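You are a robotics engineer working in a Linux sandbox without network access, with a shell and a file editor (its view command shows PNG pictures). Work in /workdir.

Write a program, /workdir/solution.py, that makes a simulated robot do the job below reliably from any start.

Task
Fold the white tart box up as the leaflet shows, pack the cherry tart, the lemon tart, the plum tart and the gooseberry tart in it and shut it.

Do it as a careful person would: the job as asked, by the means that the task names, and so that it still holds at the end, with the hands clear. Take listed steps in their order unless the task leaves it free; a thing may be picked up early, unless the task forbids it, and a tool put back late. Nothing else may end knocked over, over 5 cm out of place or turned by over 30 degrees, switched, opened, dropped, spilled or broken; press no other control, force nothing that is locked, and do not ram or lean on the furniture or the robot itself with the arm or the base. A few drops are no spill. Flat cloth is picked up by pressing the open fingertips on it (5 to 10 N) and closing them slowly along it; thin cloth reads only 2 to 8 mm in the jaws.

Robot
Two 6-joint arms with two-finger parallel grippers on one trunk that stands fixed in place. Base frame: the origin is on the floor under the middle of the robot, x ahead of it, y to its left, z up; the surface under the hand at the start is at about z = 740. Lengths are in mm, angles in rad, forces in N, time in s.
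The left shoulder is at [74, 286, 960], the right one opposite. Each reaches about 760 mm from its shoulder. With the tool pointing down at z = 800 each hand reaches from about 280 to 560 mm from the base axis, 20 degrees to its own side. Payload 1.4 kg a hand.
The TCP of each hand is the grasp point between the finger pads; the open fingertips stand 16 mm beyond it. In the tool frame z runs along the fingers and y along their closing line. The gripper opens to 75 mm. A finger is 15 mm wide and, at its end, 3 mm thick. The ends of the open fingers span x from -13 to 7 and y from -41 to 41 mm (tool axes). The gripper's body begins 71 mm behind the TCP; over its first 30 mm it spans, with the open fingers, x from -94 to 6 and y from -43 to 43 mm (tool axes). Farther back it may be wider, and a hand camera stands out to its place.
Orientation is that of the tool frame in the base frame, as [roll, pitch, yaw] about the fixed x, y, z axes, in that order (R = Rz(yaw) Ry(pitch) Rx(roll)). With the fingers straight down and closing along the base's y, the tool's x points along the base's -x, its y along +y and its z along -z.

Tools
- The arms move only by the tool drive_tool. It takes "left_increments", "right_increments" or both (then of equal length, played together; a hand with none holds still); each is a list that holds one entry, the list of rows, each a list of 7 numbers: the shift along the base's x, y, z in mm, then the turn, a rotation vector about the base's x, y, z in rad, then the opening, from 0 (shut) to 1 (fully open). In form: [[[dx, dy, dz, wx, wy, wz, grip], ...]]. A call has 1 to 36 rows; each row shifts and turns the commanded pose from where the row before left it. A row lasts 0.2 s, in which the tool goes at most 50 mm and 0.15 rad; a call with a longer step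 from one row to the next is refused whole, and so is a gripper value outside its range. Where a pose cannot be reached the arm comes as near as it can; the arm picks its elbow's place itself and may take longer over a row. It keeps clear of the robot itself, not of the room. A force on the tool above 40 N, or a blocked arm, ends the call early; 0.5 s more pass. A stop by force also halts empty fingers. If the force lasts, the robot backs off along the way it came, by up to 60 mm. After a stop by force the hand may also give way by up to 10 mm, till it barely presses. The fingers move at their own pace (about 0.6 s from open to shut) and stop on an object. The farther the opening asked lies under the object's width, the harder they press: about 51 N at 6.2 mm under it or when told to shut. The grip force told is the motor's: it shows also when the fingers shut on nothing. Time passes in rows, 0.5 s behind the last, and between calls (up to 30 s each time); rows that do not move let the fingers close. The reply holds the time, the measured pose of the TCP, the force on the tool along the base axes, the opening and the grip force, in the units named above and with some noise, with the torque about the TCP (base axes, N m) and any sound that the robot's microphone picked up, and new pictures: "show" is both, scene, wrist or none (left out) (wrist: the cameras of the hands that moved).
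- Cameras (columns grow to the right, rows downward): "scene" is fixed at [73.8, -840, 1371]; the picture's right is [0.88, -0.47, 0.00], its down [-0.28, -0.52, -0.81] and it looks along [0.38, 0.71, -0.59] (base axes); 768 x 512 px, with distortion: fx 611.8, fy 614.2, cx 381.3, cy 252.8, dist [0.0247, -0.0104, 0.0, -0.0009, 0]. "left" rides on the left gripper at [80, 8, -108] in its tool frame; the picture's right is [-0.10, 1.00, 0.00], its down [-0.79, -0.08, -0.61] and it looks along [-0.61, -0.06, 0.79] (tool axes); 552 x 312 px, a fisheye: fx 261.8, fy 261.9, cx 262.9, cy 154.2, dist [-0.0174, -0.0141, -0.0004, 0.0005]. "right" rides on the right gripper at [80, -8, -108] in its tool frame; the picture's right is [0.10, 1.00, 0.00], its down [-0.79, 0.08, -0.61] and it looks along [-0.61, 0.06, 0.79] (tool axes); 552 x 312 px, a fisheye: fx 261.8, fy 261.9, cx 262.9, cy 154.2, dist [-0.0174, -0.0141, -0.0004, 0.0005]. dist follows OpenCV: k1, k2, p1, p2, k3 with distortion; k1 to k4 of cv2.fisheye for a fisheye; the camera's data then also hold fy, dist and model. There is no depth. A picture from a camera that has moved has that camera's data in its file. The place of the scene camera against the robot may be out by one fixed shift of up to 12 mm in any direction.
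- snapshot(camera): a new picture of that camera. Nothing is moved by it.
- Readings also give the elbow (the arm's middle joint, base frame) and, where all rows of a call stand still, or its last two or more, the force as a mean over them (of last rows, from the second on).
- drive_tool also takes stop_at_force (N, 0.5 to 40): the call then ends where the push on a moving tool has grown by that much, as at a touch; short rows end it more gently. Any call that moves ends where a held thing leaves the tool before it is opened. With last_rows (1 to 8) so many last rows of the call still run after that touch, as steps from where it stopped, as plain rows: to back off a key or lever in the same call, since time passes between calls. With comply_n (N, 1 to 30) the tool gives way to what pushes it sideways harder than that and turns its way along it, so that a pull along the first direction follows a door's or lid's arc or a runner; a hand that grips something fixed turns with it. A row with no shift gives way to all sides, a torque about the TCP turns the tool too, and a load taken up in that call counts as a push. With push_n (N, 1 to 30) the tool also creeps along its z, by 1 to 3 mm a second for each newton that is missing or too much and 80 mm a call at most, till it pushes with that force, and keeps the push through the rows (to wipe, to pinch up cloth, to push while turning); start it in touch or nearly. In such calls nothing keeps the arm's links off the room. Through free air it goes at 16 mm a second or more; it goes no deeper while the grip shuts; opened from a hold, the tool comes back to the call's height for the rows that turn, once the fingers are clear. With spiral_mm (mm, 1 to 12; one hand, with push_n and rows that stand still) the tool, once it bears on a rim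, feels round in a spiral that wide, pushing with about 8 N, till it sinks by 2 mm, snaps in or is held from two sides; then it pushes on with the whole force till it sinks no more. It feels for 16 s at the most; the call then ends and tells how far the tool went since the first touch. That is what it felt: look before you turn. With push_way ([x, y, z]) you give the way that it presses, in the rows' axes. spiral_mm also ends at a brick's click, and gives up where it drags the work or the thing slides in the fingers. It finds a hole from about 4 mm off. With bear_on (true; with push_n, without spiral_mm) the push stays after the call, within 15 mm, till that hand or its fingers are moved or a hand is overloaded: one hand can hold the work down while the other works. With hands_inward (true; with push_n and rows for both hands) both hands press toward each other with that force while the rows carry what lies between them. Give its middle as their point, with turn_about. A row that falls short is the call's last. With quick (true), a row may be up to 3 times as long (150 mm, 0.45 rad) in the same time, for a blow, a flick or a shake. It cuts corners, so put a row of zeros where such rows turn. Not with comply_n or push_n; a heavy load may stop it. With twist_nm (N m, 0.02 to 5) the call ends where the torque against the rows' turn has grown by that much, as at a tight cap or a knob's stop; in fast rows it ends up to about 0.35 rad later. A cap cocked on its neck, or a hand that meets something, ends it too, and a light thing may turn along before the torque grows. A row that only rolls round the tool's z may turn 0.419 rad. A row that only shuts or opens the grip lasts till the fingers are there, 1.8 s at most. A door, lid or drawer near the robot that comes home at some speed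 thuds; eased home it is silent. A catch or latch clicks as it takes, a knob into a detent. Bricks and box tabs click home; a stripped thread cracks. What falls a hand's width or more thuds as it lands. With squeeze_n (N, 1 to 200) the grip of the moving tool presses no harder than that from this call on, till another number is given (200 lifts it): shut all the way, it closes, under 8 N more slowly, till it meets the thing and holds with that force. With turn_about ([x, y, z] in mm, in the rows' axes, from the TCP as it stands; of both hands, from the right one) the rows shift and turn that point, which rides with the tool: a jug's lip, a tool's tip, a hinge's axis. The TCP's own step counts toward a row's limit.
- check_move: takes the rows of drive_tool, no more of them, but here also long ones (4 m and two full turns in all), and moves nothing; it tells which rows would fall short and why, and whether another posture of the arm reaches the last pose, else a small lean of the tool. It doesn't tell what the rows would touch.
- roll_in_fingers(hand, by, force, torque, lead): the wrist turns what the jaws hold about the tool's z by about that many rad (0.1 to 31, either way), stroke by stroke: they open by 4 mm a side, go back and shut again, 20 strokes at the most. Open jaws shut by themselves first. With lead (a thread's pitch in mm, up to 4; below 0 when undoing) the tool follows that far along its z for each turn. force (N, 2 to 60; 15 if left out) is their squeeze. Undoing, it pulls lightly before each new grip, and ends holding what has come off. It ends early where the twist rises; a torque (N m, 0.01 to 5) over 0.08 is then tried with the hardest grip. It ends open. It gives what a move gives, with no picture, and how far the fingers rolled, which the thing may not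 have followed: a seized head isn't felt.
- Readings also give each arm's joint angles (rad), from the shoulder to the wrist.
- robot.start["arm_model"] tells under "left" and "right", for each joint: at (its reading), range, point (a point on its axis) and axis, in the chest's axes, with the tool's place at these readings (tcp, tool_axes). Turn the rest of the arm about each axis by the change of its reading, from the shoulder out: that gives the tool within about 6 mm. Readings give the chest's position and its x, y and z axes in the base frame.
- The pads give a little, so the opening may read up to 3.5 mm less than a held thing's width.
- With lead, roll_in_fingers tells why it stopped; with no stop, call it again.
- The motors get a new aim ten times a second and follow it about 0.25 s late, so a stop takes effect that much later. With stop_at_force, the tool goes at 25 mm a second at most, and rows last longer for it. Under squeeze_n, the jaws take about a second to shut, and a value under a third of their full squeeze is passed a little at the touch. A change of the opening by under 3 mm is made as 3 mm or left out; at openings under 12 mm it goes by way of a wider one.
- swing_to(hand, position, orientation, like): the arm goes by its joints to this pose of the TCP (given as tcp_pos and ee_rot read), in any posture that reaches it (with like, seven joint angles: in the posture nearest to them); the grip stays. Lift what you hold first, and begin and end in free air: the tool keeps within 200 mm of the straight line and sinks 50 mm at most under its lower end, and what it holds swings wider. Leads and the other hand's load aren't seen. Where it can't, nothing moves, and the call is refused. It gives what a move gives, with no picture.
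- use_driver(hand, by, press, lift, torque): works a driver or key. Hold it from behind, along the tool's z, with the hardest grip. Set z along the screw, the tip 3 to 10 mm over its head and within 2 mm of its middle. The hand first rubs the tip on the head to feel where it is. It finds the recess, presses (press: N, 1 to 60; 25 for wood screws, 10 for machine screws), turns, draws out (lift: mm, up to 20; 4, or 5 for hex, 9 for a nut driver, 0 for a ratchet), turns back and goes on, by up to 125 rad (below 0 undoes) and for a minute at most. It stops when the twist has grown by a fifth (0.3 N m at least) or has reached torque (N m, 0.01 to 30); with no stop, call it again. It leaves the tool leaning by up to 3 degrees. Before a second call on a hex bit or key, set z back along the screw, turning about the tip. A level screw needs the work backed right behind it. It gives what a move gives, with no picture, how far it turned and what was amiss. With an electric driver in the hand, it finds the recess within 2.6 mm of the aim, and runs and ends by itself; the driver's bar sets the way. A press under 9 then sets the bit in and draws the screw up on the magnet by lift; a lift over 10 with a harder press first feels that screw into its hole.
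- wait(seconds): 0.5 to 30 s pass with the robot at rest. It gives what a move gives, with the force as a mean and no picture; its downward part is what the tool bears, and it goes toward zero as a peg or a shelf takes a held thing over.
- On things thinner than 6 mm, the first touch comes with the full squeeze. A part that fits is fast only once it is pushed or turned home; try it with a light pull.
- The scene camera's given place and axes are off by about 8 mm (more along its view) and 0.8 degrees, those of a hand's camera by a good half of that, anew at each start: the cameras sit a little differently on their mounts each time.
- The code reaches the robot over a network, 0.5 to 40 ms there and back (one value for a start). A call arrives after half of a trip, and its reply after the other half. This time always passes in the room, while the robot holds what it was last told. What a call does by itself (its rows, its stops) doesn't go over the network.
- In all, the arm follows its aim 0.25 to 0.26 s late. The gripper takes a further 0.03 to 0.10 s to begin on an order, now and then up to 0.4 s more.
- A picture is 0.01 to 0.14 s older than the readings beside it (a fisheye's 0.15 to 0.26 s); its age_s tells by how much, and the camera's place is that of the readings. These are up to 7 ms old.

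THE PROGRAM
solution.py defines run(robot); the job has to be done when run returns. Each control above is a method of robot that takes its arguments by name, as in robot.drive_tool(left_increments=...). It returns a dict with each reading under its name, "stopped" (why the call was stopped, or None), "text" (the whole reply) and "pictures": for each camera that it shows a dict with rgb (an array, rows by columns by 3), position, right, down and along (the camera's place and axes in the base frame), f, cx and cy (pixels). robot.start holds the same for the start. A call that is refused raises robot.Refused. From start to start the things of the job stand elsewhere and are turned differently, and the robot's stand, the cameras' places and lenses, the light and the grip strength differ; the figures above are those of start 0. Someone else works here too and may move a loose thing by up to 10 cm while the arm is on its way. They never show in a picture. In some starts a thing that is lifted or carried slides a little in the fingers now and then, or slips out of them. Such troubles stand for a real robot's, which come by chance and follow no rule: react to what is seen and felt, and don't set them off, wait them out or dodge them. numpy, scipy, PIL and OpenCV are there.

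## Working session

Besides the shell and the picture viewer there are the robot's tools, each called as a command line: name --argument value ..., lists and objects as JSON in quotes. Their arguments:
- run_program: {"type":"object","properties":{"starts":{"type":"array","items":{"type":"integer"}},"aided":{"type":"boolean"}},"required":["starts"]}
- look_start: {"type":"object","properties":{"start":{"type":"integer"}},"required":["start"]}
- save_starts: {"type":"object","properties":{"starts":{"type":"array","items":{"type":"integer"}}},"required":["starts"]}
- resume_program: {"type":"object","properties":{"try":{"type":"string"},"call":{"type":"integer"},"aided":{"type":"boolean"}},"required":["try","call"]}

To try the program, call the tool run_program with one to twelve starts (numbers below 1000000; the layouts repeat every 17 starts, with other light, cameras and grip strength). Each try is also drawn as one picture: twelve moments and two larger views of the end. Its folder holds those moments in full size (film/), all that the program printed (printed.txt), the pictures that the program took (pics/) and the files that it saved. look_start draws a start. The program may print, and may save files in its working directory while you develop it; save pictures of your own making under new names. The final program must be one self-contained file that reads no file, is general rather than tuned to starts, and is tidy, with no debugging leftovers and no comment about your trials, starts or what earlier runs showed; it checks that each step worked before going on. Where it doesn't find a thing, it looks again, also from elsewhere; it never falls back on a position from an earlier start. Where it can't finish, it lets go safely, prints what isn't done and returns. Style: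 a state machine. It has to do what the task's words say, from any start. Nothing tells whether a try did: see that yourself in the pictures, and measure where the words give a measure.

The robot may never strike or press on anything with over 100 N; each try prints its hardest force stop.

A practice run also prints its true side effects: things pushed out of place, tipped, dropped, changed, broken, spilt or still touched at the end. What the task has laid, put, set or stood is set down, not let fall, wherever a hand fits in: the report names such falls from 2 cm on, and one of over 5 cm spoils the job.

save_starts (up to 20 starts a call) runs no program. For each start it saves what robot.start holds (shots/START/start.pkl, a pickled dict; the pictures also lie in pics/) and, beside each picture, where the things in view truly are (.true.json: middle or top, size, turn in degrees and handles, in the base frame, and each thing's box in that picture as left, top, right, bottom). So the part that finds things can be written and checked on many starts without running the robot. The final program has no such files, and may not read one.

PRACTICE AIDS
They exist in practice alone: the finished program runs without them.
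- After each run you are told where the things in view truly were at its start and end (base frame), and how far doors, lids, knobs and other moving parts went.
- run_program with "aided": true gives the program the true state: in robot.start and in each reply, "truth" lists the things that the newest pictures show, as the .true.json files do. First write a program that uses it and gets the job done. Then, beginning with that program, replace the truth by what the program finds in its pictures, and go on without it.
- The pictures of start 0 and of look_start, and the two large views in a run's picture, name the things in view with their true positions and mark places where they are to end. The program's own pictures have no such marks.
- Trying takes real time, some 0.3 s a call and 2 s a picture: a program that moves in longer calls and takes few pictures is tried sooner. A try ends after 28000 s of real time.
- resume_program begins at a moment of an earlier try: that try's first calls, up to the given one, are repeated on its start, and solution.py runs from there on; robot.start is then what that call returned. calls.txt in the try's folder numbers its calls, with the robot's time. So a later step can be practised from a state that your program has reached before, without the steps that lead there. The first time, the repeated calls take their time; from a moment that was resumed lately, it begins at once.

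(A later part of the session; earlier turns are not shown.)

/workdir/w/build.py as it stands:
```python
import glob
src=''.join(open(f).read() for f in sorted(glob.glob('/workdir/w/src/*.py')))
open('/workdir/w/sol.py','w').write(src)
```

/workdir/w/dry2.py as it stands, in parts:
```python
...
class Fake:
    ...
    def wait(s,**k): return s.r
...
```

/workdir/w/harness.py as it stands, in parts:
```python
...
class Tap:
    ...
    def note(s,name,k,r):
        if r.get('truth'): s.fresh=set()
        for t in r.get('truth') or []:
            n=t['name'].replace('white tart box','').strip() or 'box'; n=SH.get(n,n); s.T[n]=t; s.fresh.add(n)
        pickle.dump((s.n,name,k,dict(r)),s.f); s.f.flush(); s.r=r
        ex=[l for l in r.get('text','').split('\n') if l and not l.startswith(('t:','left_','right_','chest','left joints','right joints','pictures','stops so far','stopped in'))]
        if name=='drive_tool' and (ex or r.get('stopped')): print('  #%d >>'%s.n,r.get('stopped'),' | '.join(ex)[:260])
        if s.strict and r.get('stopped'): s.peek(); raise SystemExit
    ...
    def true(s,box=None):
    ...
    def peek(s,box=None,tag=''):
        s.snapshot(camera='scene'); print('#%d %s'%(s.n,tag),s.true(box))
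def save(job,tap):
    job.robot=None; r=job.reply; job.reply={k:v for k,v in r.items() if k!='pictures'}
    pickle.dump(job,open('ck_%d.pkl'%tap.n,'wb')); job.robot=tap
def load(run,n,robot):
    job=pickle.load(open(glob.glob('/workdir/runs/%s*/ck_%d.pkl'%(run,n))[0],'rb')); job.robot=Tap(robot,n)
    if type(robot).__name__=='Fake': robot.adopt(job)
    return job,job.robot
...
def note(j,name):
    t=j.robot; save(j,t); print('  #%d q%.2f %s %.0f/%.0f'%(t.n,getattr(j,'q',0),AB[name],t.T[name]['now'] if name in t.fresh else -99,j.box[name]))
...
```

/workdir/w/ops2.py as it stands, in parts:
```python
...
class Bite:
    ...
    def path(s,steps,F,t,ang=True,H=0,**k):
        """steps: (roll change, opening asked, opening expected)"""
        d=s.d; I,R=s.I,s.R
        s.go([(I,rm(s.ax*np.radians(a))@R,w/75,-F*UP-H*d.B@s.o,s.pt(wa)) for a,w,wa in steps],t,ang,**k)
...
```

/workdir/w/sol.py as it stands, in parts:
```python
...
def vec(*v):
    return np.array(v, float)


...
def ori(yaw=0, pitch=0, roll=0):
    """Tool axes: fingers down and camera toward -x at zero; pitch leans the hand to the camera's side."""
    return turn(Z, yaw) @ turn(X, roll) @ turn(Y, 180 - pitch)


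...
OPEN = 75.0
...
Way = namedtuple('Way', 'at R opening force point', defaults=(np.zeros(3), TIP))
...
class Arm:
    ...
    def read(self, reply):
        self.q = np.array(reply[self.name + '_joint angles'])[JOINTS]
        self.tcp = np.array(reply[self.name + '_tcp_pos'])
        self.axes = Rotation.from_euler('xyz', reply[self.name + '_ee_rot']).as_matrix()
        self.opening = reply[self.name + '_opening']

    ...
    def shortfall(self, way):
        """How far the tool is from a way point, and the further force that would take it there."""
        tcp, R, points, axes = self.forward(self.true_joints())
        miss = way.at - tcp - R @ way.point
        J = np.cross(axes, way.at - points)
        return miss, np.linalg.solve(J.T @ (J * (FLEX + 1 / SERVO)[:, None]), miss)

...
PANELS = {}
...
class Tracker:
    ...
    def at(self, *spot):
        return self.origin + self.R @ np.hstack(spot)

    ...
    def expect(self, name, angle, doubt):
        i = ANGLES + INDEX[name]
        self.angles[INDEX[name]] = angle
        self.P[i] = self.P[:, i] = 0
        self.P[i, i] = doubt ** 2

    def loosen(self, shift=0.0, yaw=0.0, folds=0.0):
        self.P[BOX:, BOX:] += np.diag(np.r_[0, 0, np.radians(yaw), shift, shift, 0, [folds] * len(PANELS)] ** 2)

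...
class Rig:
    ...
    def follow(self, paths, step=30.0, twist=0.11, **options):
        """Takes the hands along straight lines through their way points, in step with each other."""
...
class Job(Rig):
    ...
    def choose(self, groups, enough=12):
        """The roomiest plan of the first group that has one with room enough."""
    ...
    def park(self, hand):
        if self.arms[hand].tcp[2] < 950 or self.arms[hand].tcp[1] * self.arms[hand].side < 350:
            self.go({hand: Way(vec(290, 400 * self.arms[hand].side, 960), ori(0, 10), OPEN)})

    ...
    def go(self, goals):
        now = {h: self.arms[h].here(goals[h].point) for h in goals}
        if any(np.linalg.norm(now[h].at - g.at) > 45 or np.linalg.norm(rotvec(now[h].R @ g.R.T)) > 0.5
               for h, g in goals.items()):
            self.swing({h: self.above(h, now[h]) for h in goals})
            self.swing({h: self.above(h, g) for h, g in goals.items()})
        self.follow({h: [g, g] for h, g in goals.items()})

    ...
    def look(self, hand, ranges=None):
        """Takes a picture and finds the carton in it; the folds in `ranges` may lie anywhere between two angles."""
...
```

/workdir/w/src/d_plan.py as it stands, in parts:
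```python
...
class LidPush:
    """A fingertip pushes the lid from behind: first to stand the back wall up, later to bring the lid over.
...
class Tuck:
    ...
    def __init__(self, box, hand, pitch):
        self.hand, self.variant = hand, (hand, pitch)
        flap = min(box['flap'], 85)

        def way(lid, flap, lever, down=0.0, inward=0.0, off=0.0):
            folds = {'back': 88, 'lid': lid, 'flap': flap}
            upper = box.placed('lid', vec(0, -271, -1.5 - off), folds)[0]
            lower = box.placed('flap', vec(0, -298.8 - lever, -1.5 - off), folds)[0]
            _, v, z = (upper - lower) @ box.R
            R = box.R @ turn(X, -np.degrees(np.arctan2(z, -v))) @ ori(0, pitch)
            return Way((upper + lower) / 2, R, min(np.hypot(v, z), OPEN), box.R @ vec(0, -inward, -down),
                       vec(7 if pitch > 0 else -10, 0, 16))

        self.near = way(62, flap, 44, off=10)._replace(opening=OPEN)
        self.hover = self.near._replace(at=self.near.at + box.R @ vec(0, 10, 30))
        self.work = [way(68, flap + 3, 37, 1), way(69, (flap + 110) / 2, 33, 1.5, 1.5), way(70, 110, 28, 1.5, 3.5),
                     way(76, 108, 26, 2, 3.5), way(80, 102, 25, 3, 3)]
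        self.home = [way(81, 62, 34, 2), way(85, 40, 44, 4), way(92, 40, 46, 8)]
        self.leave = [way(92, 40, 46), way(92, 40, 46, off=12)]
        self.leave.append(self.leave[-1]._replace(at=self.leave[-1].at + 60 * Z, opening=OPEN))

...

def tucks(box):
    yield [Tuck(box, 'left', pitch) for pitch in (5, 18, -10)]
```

View /workdir/runs/076_start14/film.png

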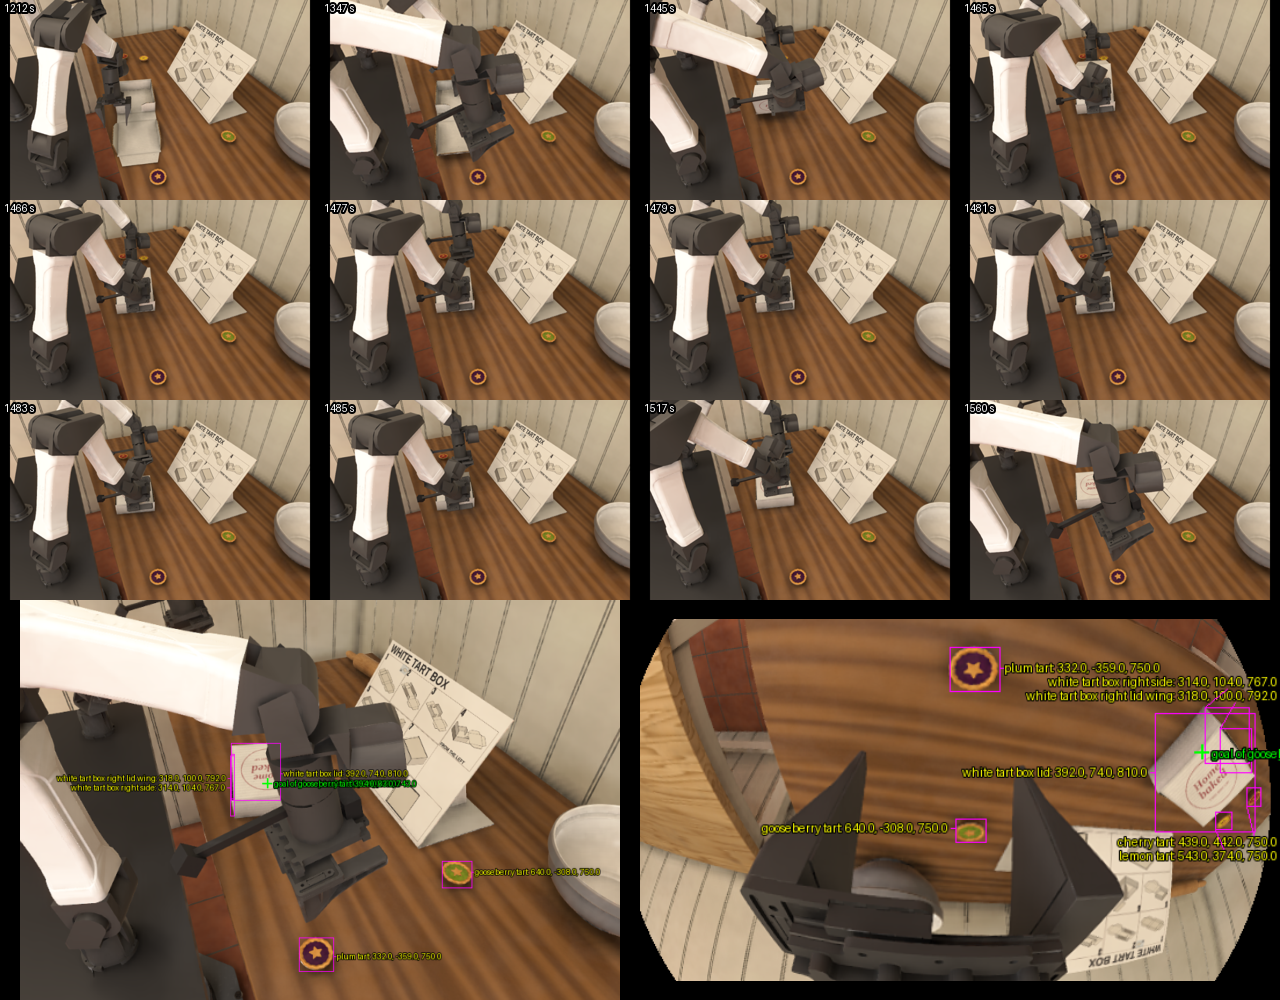

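```bash
cd /workdir; python - <<'E'
from PIL import Image
fs=[743,747,751,753,755,757,759,771]
W=Image.new('RGB',(4*480,2*420))
for k,n in enumerate(fs):
    im=Image.open(f'runs/076_start14/pics/{n}_scene.png').crop((180,80,420,290)).resize((480,420),Image.LANCZOS)
    W.paste(im,((k%4)*480,(k//4)*420))
W.save('w/m.png')
E
```

```text
(no output)
```

View /workdir/w/m.png

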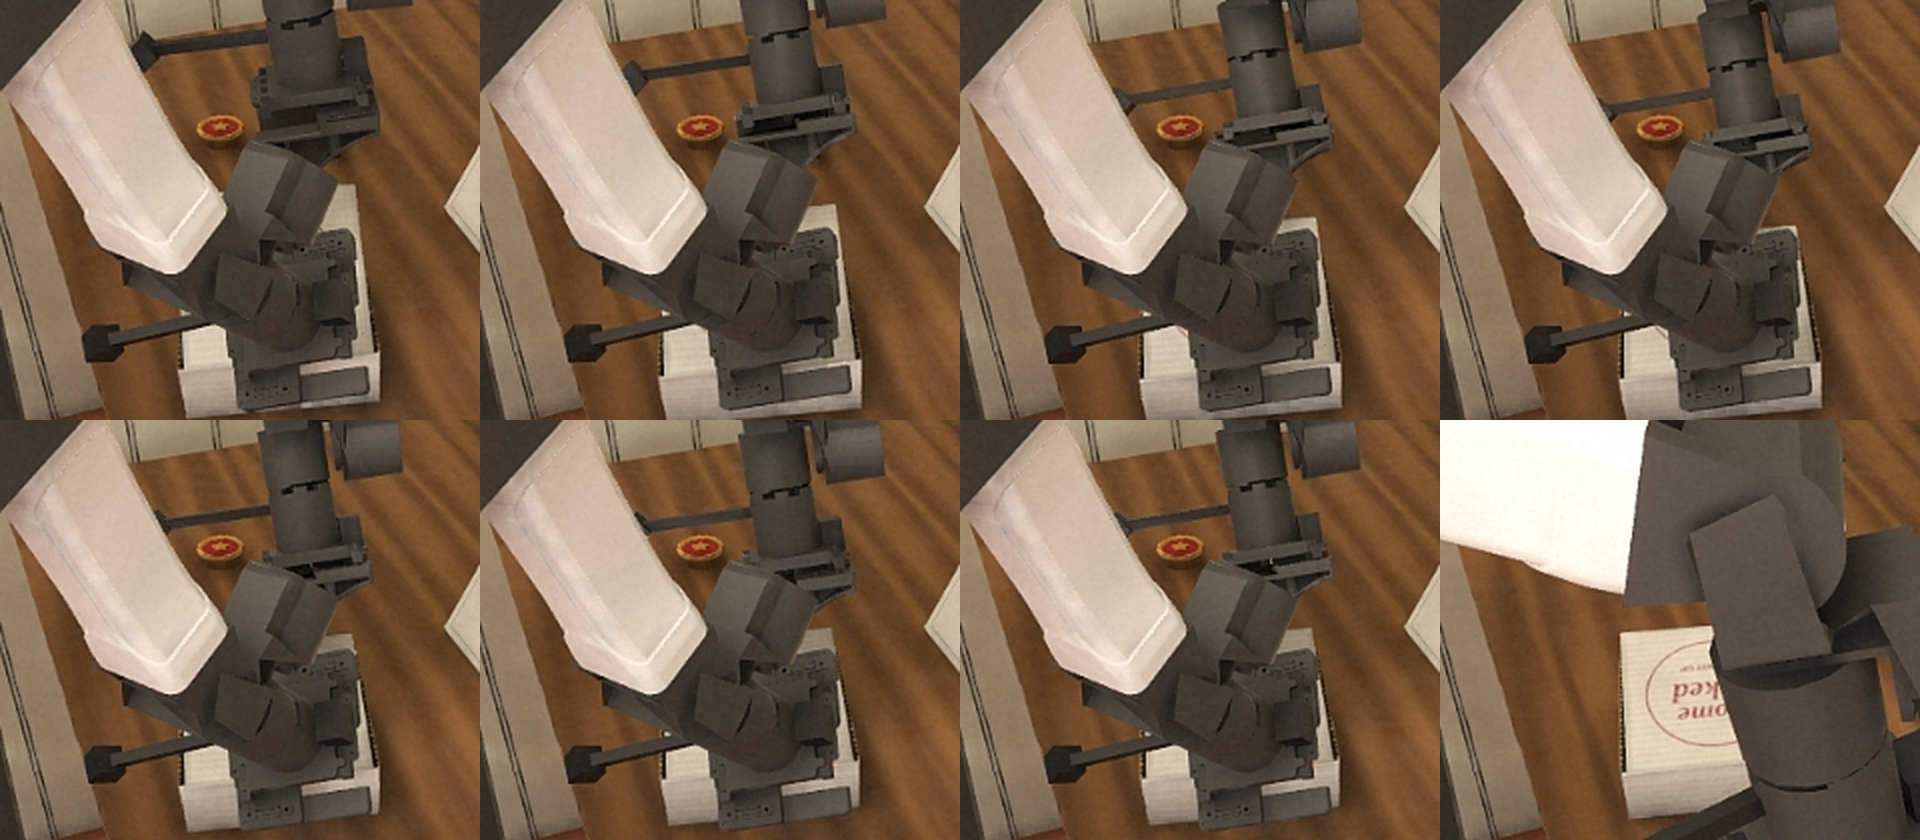

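```bash
cd /workdir; python - <<'E'
import re
p='w/src/d_plan.py'; s=open(p).read()
old=s[s.index("        self.home = [way(81, 62, 34, 2)"):s.index("def tucks(box)")]
new='''        last = way(80, 92, 25, off=3)
        self.leave = [last._replace(at=last.at + box.R @ vec(0, v, z)) for v, z in ((0, 0), (6, 12), (20, 60))]

    def ways(self):
        return [self.hover] + self.work[::2] + self.leave[-1:]


'''
s=s.replace(old,new)
s+='''

class LidPress:
    """Shut fingertips press the lid home."""
    touched = tuple(PANELS)

    def __init__(self, box, hand, yaw, pitch):
        self.hand, self.variant = hand, (hand, yaw, pitch)
        way = lambda z, press=0: Way(box.at(0, 55, z), box.R @ ori(yaw, pitch), 0, -press * Z, vec(7, 0, 16))
        self.hover, self.near = way(130), way(90)
        self.work = [way(72, 3), way(62, 5), way(56, 6), way(54, 9), way(54, 12)]
        self.leave = [way(56), way(75), self.hover]

    def ways(self):
        return [self.hover, self.work[-1]]


def lid_presses(box):
    yield [LidPress(box, 'left', yaw, pitch) for yaw in (0, -35) for pitch in (5, 20)]
'''
open(p,'w').write(s)
E
cat > solution.py <<'E'
import sys; sys.path.insert(0,'/workdir/w')
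from harness import *
def run(robot):
    j,tap=load('076',672,robot); Tap.strict=False; box=j.box; Tap.mute=('NBE','FBE','FS','FFE','NFE','NS','fr','ri','in')
    push=LidPush(box,True,'right',20); tuck=j.choose(tucks(box))
    for way in tuck.work:
        backing = box.R @ Y * max(0, -way.force @ box.R @ Y - 1)
        j.follow({tuck.hand: [way], push.hand: [push.home._replace(force=backing)]}, step=6)
    tap.peek(box)
    j.follow({push.hand: push.leave}, step=15)
    j.follow({tuck.hand: tuck.leave}, step=12)
    j.park('right'); tap.peek(box)
    for n,a in (('back',87),('lid',81),('flap',94)): box.expect(n,a,3)
    box.loosen(6,2)
    p=j.choose(lid_presses(box)); j.go({'left':p.hover._replace(opening=OPEN,at=p.hover.at+30*Z)}); j.look('left'); j.note('lid'); tap.peek(box)
    p=LidPress(box,*p.variant); j.follow({'left':[p.hover,p.near]})
    for w in p.work:
        j.follow({'left':[w]},step=5); print(j.arms['left'].shortfall(w)[0],end=' '); tap.peek()
    tap.wait(seconds=25); j.follow({'left':p.leave},step=10); tap.peek()
    j.go({'left':p.hover._replace(opening=OPEN,at=p.hover.at+30*Z)})
    for n,a in (('back',89),('lid',88),('flap',92)): box.expect(n,a,3)
    j.look('left'); j.note('lid')
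    j.park('left'); tap.wait(seconds=30); tap.peek(box); save(j,tap)
E
```

```text
(no output)
```

resume_program --try "076_start14" --call 672 --aided true

```text
start 14: the program ran to its end; ended at 1573 s after 38 calls; force stops 0; side effects: none; picture: runs/077_start14/film.png
truly, at the start (base frame, mm): white tart box middle [415.0, 49.0, 741.0], turned 170.0 degrees; cherry tart middle [439.0, 442.0, 750.0], turned 147.0 degrees; white tart box inside top [414.0, 47.0, 743.0], turned 170.0 degrees; lemon tart middle [543.0, 374.0, 750.0], turned -117.0 degrees; plum tart middle [332.0, -359.0, 750.0], turned -134.0 degrees; gooseberry tart middle [640.0, -308.0, 750.0], turned 64.0 degrees; white tart box right front ear middle [330.0, 179.0, 741.0], turned to -0.0 degrees (shut 90.0, open 0.0); white tart box wall top middle [440.0, 187.0, 741.0], turned to -0.0 degrees (shut 90.0, open 0.0); white tart box front wall middle [435.0, 159.0, 741.0], turned to -0.0 degrees (shut 90.0, open 0.0); white tart box inner wall middle [445.0, 215.0, 741.0], turned to -0.0 degrees (shut 90.0, open 0.0); white tart box right lid wing middle [279.0, -153.0, 741.0], turned to 0.0 degrees (shut 90.0, open 0.0); white tart box right side middle [309.0, 68.0, 741.0], turned to -0.0 degrees (shut 90.0, open 0.0); white tart box right back ear middle [289.0, -42.0, 741.0], turned to 0.0 degrees (shut 90.0, open 0.0); white tart box lid middle [375.0, -167.0, 741.0], turned to 0.0 degrees (shut 90.0, open 0.0); white tart box back wall middle [394.0, -62.0, 741.0], turned to -0.0 degrees (shut 90.0, open 0.0); white tart box lid flap middle [356.0, -268.0, 741.0], turned to 0.0 degrees (shut 90.0, open 0.0)
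truly, at the end (base frame, mm): white tart box middle [384.0, 47.0, 742.0], turned 165.0 degrees; cherry tart middle [439.0, 442.0, 750.0], turned 147.0 degrees; white tart box inside top [384.0, 46.0, 743.0], turned 165.0 degrees; lemon tart middle [543.0, 374.0, 750.0], turned -117.0 degrees; plum tart middle [332.0, -359.0, 750.0], turned -134.0 degrees; gooseberry tart middle [640.0, -308.0, 750.0], turned 64.0 degrees; white tart box wall top middle [406.0, 128.0, 793.0], turned to 80.2 degrees (shut 90.0, open 0.0); white tart box front wall middle [407.0, 131.0, 767.0], turned to 89.5 degrees (shut 90.0, open 0.0); white tart box inner wall middle [405.0, 124.0, 768.0], turned to 98.9 degrees (shut 90.0, open 0.0); white tart box lid flap middle [404.0, 120.0, 765.0], turned to 85.1 degrees (shut 90.0, open 0.0); white tart box right side middle [305.0, 69.0, 767.0], turned to 89.7 degrees (shut 90.0, open 0.0); white tart box right lid wing middle [308.0, 63.0, 769.0], turned to 88.0 degrees (shut 90.0, open 0.0); white tart box lid middle [382.0, 40.0, 789.0], turned to 94.6 degrees (shut 90.0, open 0.0); white tart box back wall middle [361.0, -37.0, 767.0], turned to 87.7 degrees (shut 90.0, open 0.0); white tart box right back ear middle [311.0, -19.0, 767.0], turned to 89.7 degrees (shut 90.0, open 0.0)
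truly, parts that move: white tart box right front ear turns from 90 (shut) to 0 (open) degrees: -0 at the start, -0 to 89.6 on the way, 89.6 at the end; white tart box wall top turns from 90 (shut) to 0 (open) degrees: -0 at the start, -0 to 80.2 on the way, 80.2 at the end; white tart box front wall turns from 90 (shut) to 0 (open) degrees: -0 at the start, -0 to 89.5 on the way, 89.5 at the end; white tart box inner wall turns from 90 (shut) to 0 (open) degrees: -0 at the start, -0 to 98.9 on the way, 98.9 at the end; white tart box right lid wing turns from 90 (shut) to 0 (open) degrees: 0 at the start, 0 to 88 on the way, 88 at the end; white tart box right side turns from 90 (shut) to 0 (open) degrees: -0 at the start, -0 to 89.7 on the way, 89.7 at the end; white tart box right back ear turns from 90 (shut) to 0 (open) degrees: 0 at the start, 0 to 90.1 on the way, 89.7 at the end; white tart box lid turns from 90 (shut) to 0 (open) degrees: 0 at the start, 0 to 94.7 on the way, 94.6 at the end
#678  [386, 48] y-15 est [386, 42] y-15.5 ba=88/44 li=82/18 fl=97/59 NW=87/86 FW=88/87
#684  [384, 45] y-15 est [386, 42] y-15.5 ba=87/44 li=83/18 fl=92/59 NW=87/86 FW=88/87
  #688 q0.83 li 83/82
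#689  [384, 45] y-15 est [382, 38] y-15.8 ba=87/88 li=83/82 fl=92/92 NW=87/86 FW=?/87
[-1.2  0.1  0.4] #692  [384, 45] y-15 ba=87 li=86 fl=91 NW=88
[-1.4 -0.4  3.8] #694  [384, 45] y-15 ba=88 li=92 fl=88 NW=88
[-1.3 -1.9  6. ] #696  [384, 45] y-15 ba=88 li=94 fl=85 NW=88
[-0.6 -1.3  4.8] #698  [384, 45] y-15 ba=88 li=94 fl=85 NW=88
[-1.3 -1.3  4.3] #700  [384, 45] y-15 ba=88 li=95 fl=85 NW=88
#703  [384, 45] y-15 ba=88 li=95 fl=85 NW=88
  #705 q0.67 li 95/88
#710  [384, 45] y-15 est [382, 38] y-15.7 ba=88/89 li=95/88 fl=85/92 NW=88/86 FW=?/87
```

View /workdir/runs/077_start14/film.png

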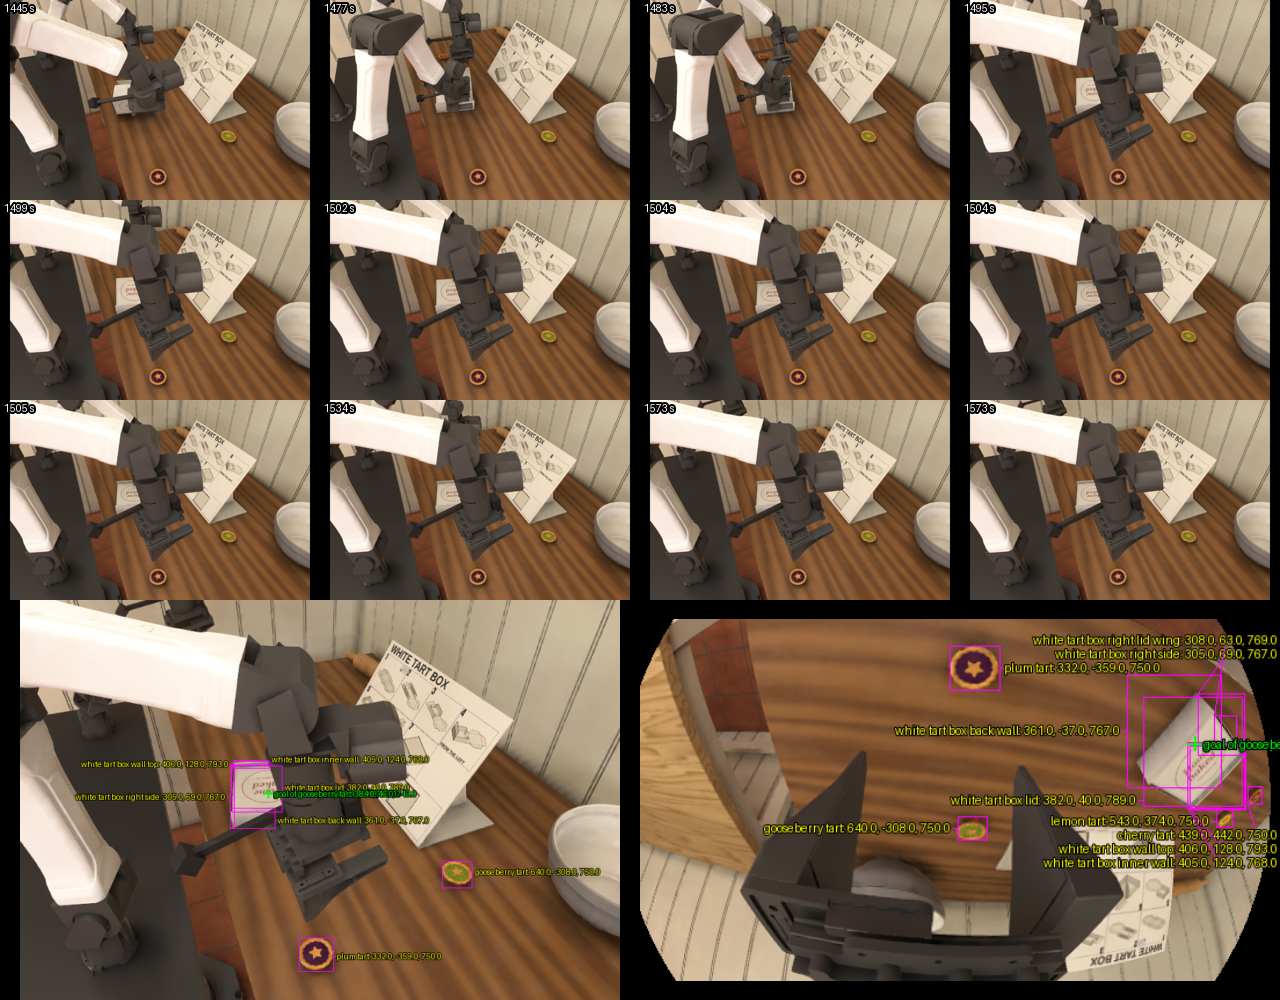

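```bash
cd /workdir; ls runs/077_start14 runs/077_start14/pics; cat shots/14/pics/000_scene.true.json | head -c 2500
```

```text
runs/077_start14:
calls.txt
ck_688.pkl
ck_705.pkl
ck_710.pkl
film
film.png
look_688.pkl
look_705.pkl
pics
printed.txt
solution.py
tap.pkl

runs/077_start14/pics:
745_scene.json
745_scene.png
751_scene.json
751_scene.png
757_scene.json
757_scene.png
761_left.json
761_left.png
762_scene.json
762_scene.png
765_scene.json
765_scene.png
767_scene.json
767_scene.png
769_scene.json
769_scene.png
771_scene.json
771_scene.png
773_scene.json
773_scene.png
776_scene.json
776_scene.png
778_left.json
778_left.png
783_scene.json
783_scene.png
{"time_s": 0.0, "things": [{"name": "white tart box", "centre": [415.0, 49.0, 741.0], "size": [163.0, 173.0, 3.0], "yaw": 170.0, "tilt": 0, "foot_top_z": [740.0, 743.0], "box": [287, 219, 390, 291]}, {"name": "cherry tart", "centre": [439.0, 442.0, 750.0], "size": [53.0, 53.0, 20.0], "yaw": 147.0, "tilt": 0, "foot_top_z": [740.0, 760.0]}, {"name": "white tart box inside", "top": [414.0, 47.0, 743.0], "size": [136.0, 136.0], "yaw": 170.0}, {"name": "lemon tart", "centre": [543.0, 374.0, 750.0], "size": [53.0, 53.0, 20.0], "yaw": -117.0, "tilt": 0, "foot_top_z": [740.0, 760.0], "box": [330, 146, 354, 160]}, {"name": "plum tart", "centre": [332.0, -359.0, 750.0], "size": [53.0, 53.0, 20.0], "yaw": -134.0, "tilt": 0, "foot_top_z": [740.0, 760.0], "box": [357, 432, 401, 475]}, {"name": "gooseberry tart", "centre": [640.0, -308.0, 750.0], "size": [53.0, 53.0, 20.0], "yaw": 64.0, "tilt": 0, "foot_top_z": [740.0, 760.0], "box": [540, 334, 578, 368]}, {"name": "white tart box right front ear", "centre": [330.0, 179.0, 741.0], "handles": [[338.0, 200.0, 741.0]], "moves": "turns", "axis": [0.98, -0.18, 0.0], "pivot": [324.0, 150.0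, 741.0], "now": -0.0, "shut_open": [90.0, 0.0], "box": [260, 212, 285, 233]}, {"name": "white tart box wall top", "centre": [440.0, 187.0, 741.0], "moves": "turns", "axis": [0.98, -0.18, 0.0], "pivot": [439.0, 184.0, 741.0], "now": -0.0, "shut_open": [90.0, 0.0], "box": [286, 202, 363, 213]}, {"name": "white tart box front wall", "centre": [435.0, 159.0, 741.0], "moves": "turns", "axis": [0.98, -0.18, 0.0], "pivot": [430.0, 134.0, 741.0], "now": -0.0, "shut_open": [90.0, 0.0], "box": [284, 203, 370, 229]}, {"name": "white tart box inner wall", "centre": [445.0, 215.0, 741.0], "handles": [[448.0, 232.0, 741.0]], "moves": "turns", "axis": [0.98, -0.18, 0.0], "pivot": [441.0, 191.0, 741.0], "now": -0.0, "shut_open": [90.0, 0.0], "box": [285, 189, 363, 211]}, {"name": "white tart box right lid wing", "centre": [279.0, -153.0, 741.0], "handles": [[262.0, -162.0, 741.0]], "moves": "turns", "axis": [0.18, 0.98, 0.0], "pivot": [299.0, -153.0, 741.0], "now": 0.0, "shut_open": [90.0, 0.0], "box": [276, 314, 312, 390]}, {"name": "white tart box right side", "centre": [309.0, 68.0, 741.0], "moves": "turns", "axis": [0.18, 0.98, 0.0], "pivot": [334.0, 63.0, 741.0], "now": -0.0, "shut_open": [90.0, 0.0], "box": [260, 230, 295, 294]}, {"name": "white tart box right back ear", "centre": [289.0, -42.0, 741.0], "handles": [[289.0, -64.0, 741.0]], "moves": "t
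```

```bash
cd /workdir; cat w/top.py; python - <<'E'
import json,numpy as np
for n in range(17):
    T={}
    for c in ('scene','left','right'):
        for t in json.load(open(f'shots/{n}/pics/000_{c}.true.json'))['things']: T[t['name']]=t
    b=T['white tart box']; y=np.radians(b['yaw']-180); R=np.array([[np.cos(y),-np.sin(y)],[np.sin(y),np.cos(y)]]); c=np.array(b['centre'][:2])
    print(n,c.astype(int).tolist(),round((b['yaw'])%360-180),' '.join('%s%s/%s'%(k[0],np.int32(t['centre'][:2]).tolist(),np.int32((t['centre'][:2]-c)@R).tolist()) for k,t in T.items() if k.endswith(' tart')).replace(', ',','),[k for k in T if 'tart' not in k])
E
```

```text
from base import *
import sys
ims=[]
for s in range(17):
    st=pickle.load(open(f'/workdir/shots/{s}/start.pkl','rb')); pic=st['pictures']['scene']
    pic={k:(np.array(v,float) if k in('position','right','down','along','dist') else v) for k,v in pic.items()}
    T=json.load(open(f'/workdir/shots/{s}/pics/000_scene.true.json'))['things']
    k=3.2; ys=np.arange(650,-650,-k); xs=np.arange(900,100,-k)
    X,Y=np.meshgrid(xs,ys,indexing='ij'); px=proj(pic,np.stack([X,Y,X*0+740],-1)).astype(np.float32)
    im=cv2.remap(pic['rgb'][:,:,::-1].copy(),px[...,0],px[...,1],cv2.INTER_LINEAR)
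    P=lambda x,y:(int((650-y)/k),int((900-x)/k))
    for t in T:
        if t['name'].endswith(' tart'): cv2.circle(im,P(*t['centre'][:2]),8,(0,255,255),1)
    for x in (300,400,500,600): cv2.line(im,P(x,10),P(x,-10),(0,0,255),1)
    cv2.putText(im,str(s),(3,16),0,0.6,(0,255,0),2); ims.append(im)
ims+=[ims[0]*0]*3
cv2.imwrite('m.png',np.vstack([np.hstack(ims[i:i+4]) for i in range(0,20,4)]))
0 [400, -35] -14 c[277,249]/[-188,245] l[389,315]/[-95,336] p[322,-435]/[21,-406] g[442,-520]/[158,-460] []
1 [403, -16] 36 c[388,229]/[131,207] l[663,286]/[387,91] p[396,-387]/[-223,-296] g[533,-503]/[-181,-470] []
2 [396, 153] 6 c[506,485]/[144,318] l[518,394]/[146,226] p[449,-249]/[10,-405] g[342,-296]/[-100,-440] []
3 [397, -11] -30 c[326,274]/[-203,211] l[484,353]/[-106,358] p[375,-460]/[205,-399] g[444,-302]/[186,-228] []
4 [512, 156] -10 c[384,476]/[-181,292] l[701,379]/[147,252] p[406,-256]/[-32,-424] g[349,-337]/[-74,-513] []
5 [480, -38] 6 c[453,383]/[17,421] l[583,246]/[132,271] p[340,-350]/[-171,-295] g[588,-476]/[61,-446] []
6 [347, 43] -6 c[350,306]/[-24,261] l[482,314]/[105,283] p[283,-355]/[-22,-402] g[433,-400]/[131,-431] []
7 [479, 126] 12 c[382,394]/[-39,282] l[607,351]/[171,193] p[403,-309]/[-164,-409] g[490,-374]/[-93,-491] []
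8 [358, -24] -30 c[227,286]/[-268,202] l[513,181]/[31,255] p[320,-409]/[159,-352] g[402,-350]/[201,-260] []
9 [417, 9] 17 c[307,273]/[-28,284] l[459,341]/[137,305] p[340,-315]/[-168,-287] g[498,-465]/[-61,-476] []
10 [470, -90] 20 c[412,238]/[57,328] l[570,330]/[237,360] p[409,-449]/[-180,-316] g[722,-441]/[116,-416] []
11 [456, 37] 3 c[392,442]/[-42,407] l[623,300]/[180,253] p[535,-403]/[55,-443] g[393,-406]/[-86,-439] []
12 [521, 157] 20 c[339,308]/[-119,204] l[546,456]/[125,272] p[461,-209]/[-181,-323] g[603,-246]/[-60,-406] []
13 [366, 30] 2 c[486,382]/[132,347] l[306,267]/[-51,238] p[325,-472]/[-58,-500] g[413,-368]/[33,-399] []
14 [415, 49] -10 c[439,442]/[-44,391] l[543,374]/[69,342] p[332,-359]/[-10,-416] g[640,-308]/[283,-312] []
15 [340, 121] -15 c[421,389]/[8,279] l[333,401]/[-79,268] p[515,-316]/[282,-376] g[324,-411]/[122,-518] []
16 [396, 222] -15 c[537,492]/[66,297] l[290,438]/[-158,181] p[393,-265]/[123,-471] g[598,-164]/[295,-320] []
```

```bash
cd /workdir/w; python top.py; python -c "
from PIL import Image; print(Image.open('m.png').size)"
```

```text
(1628, 1250)
```

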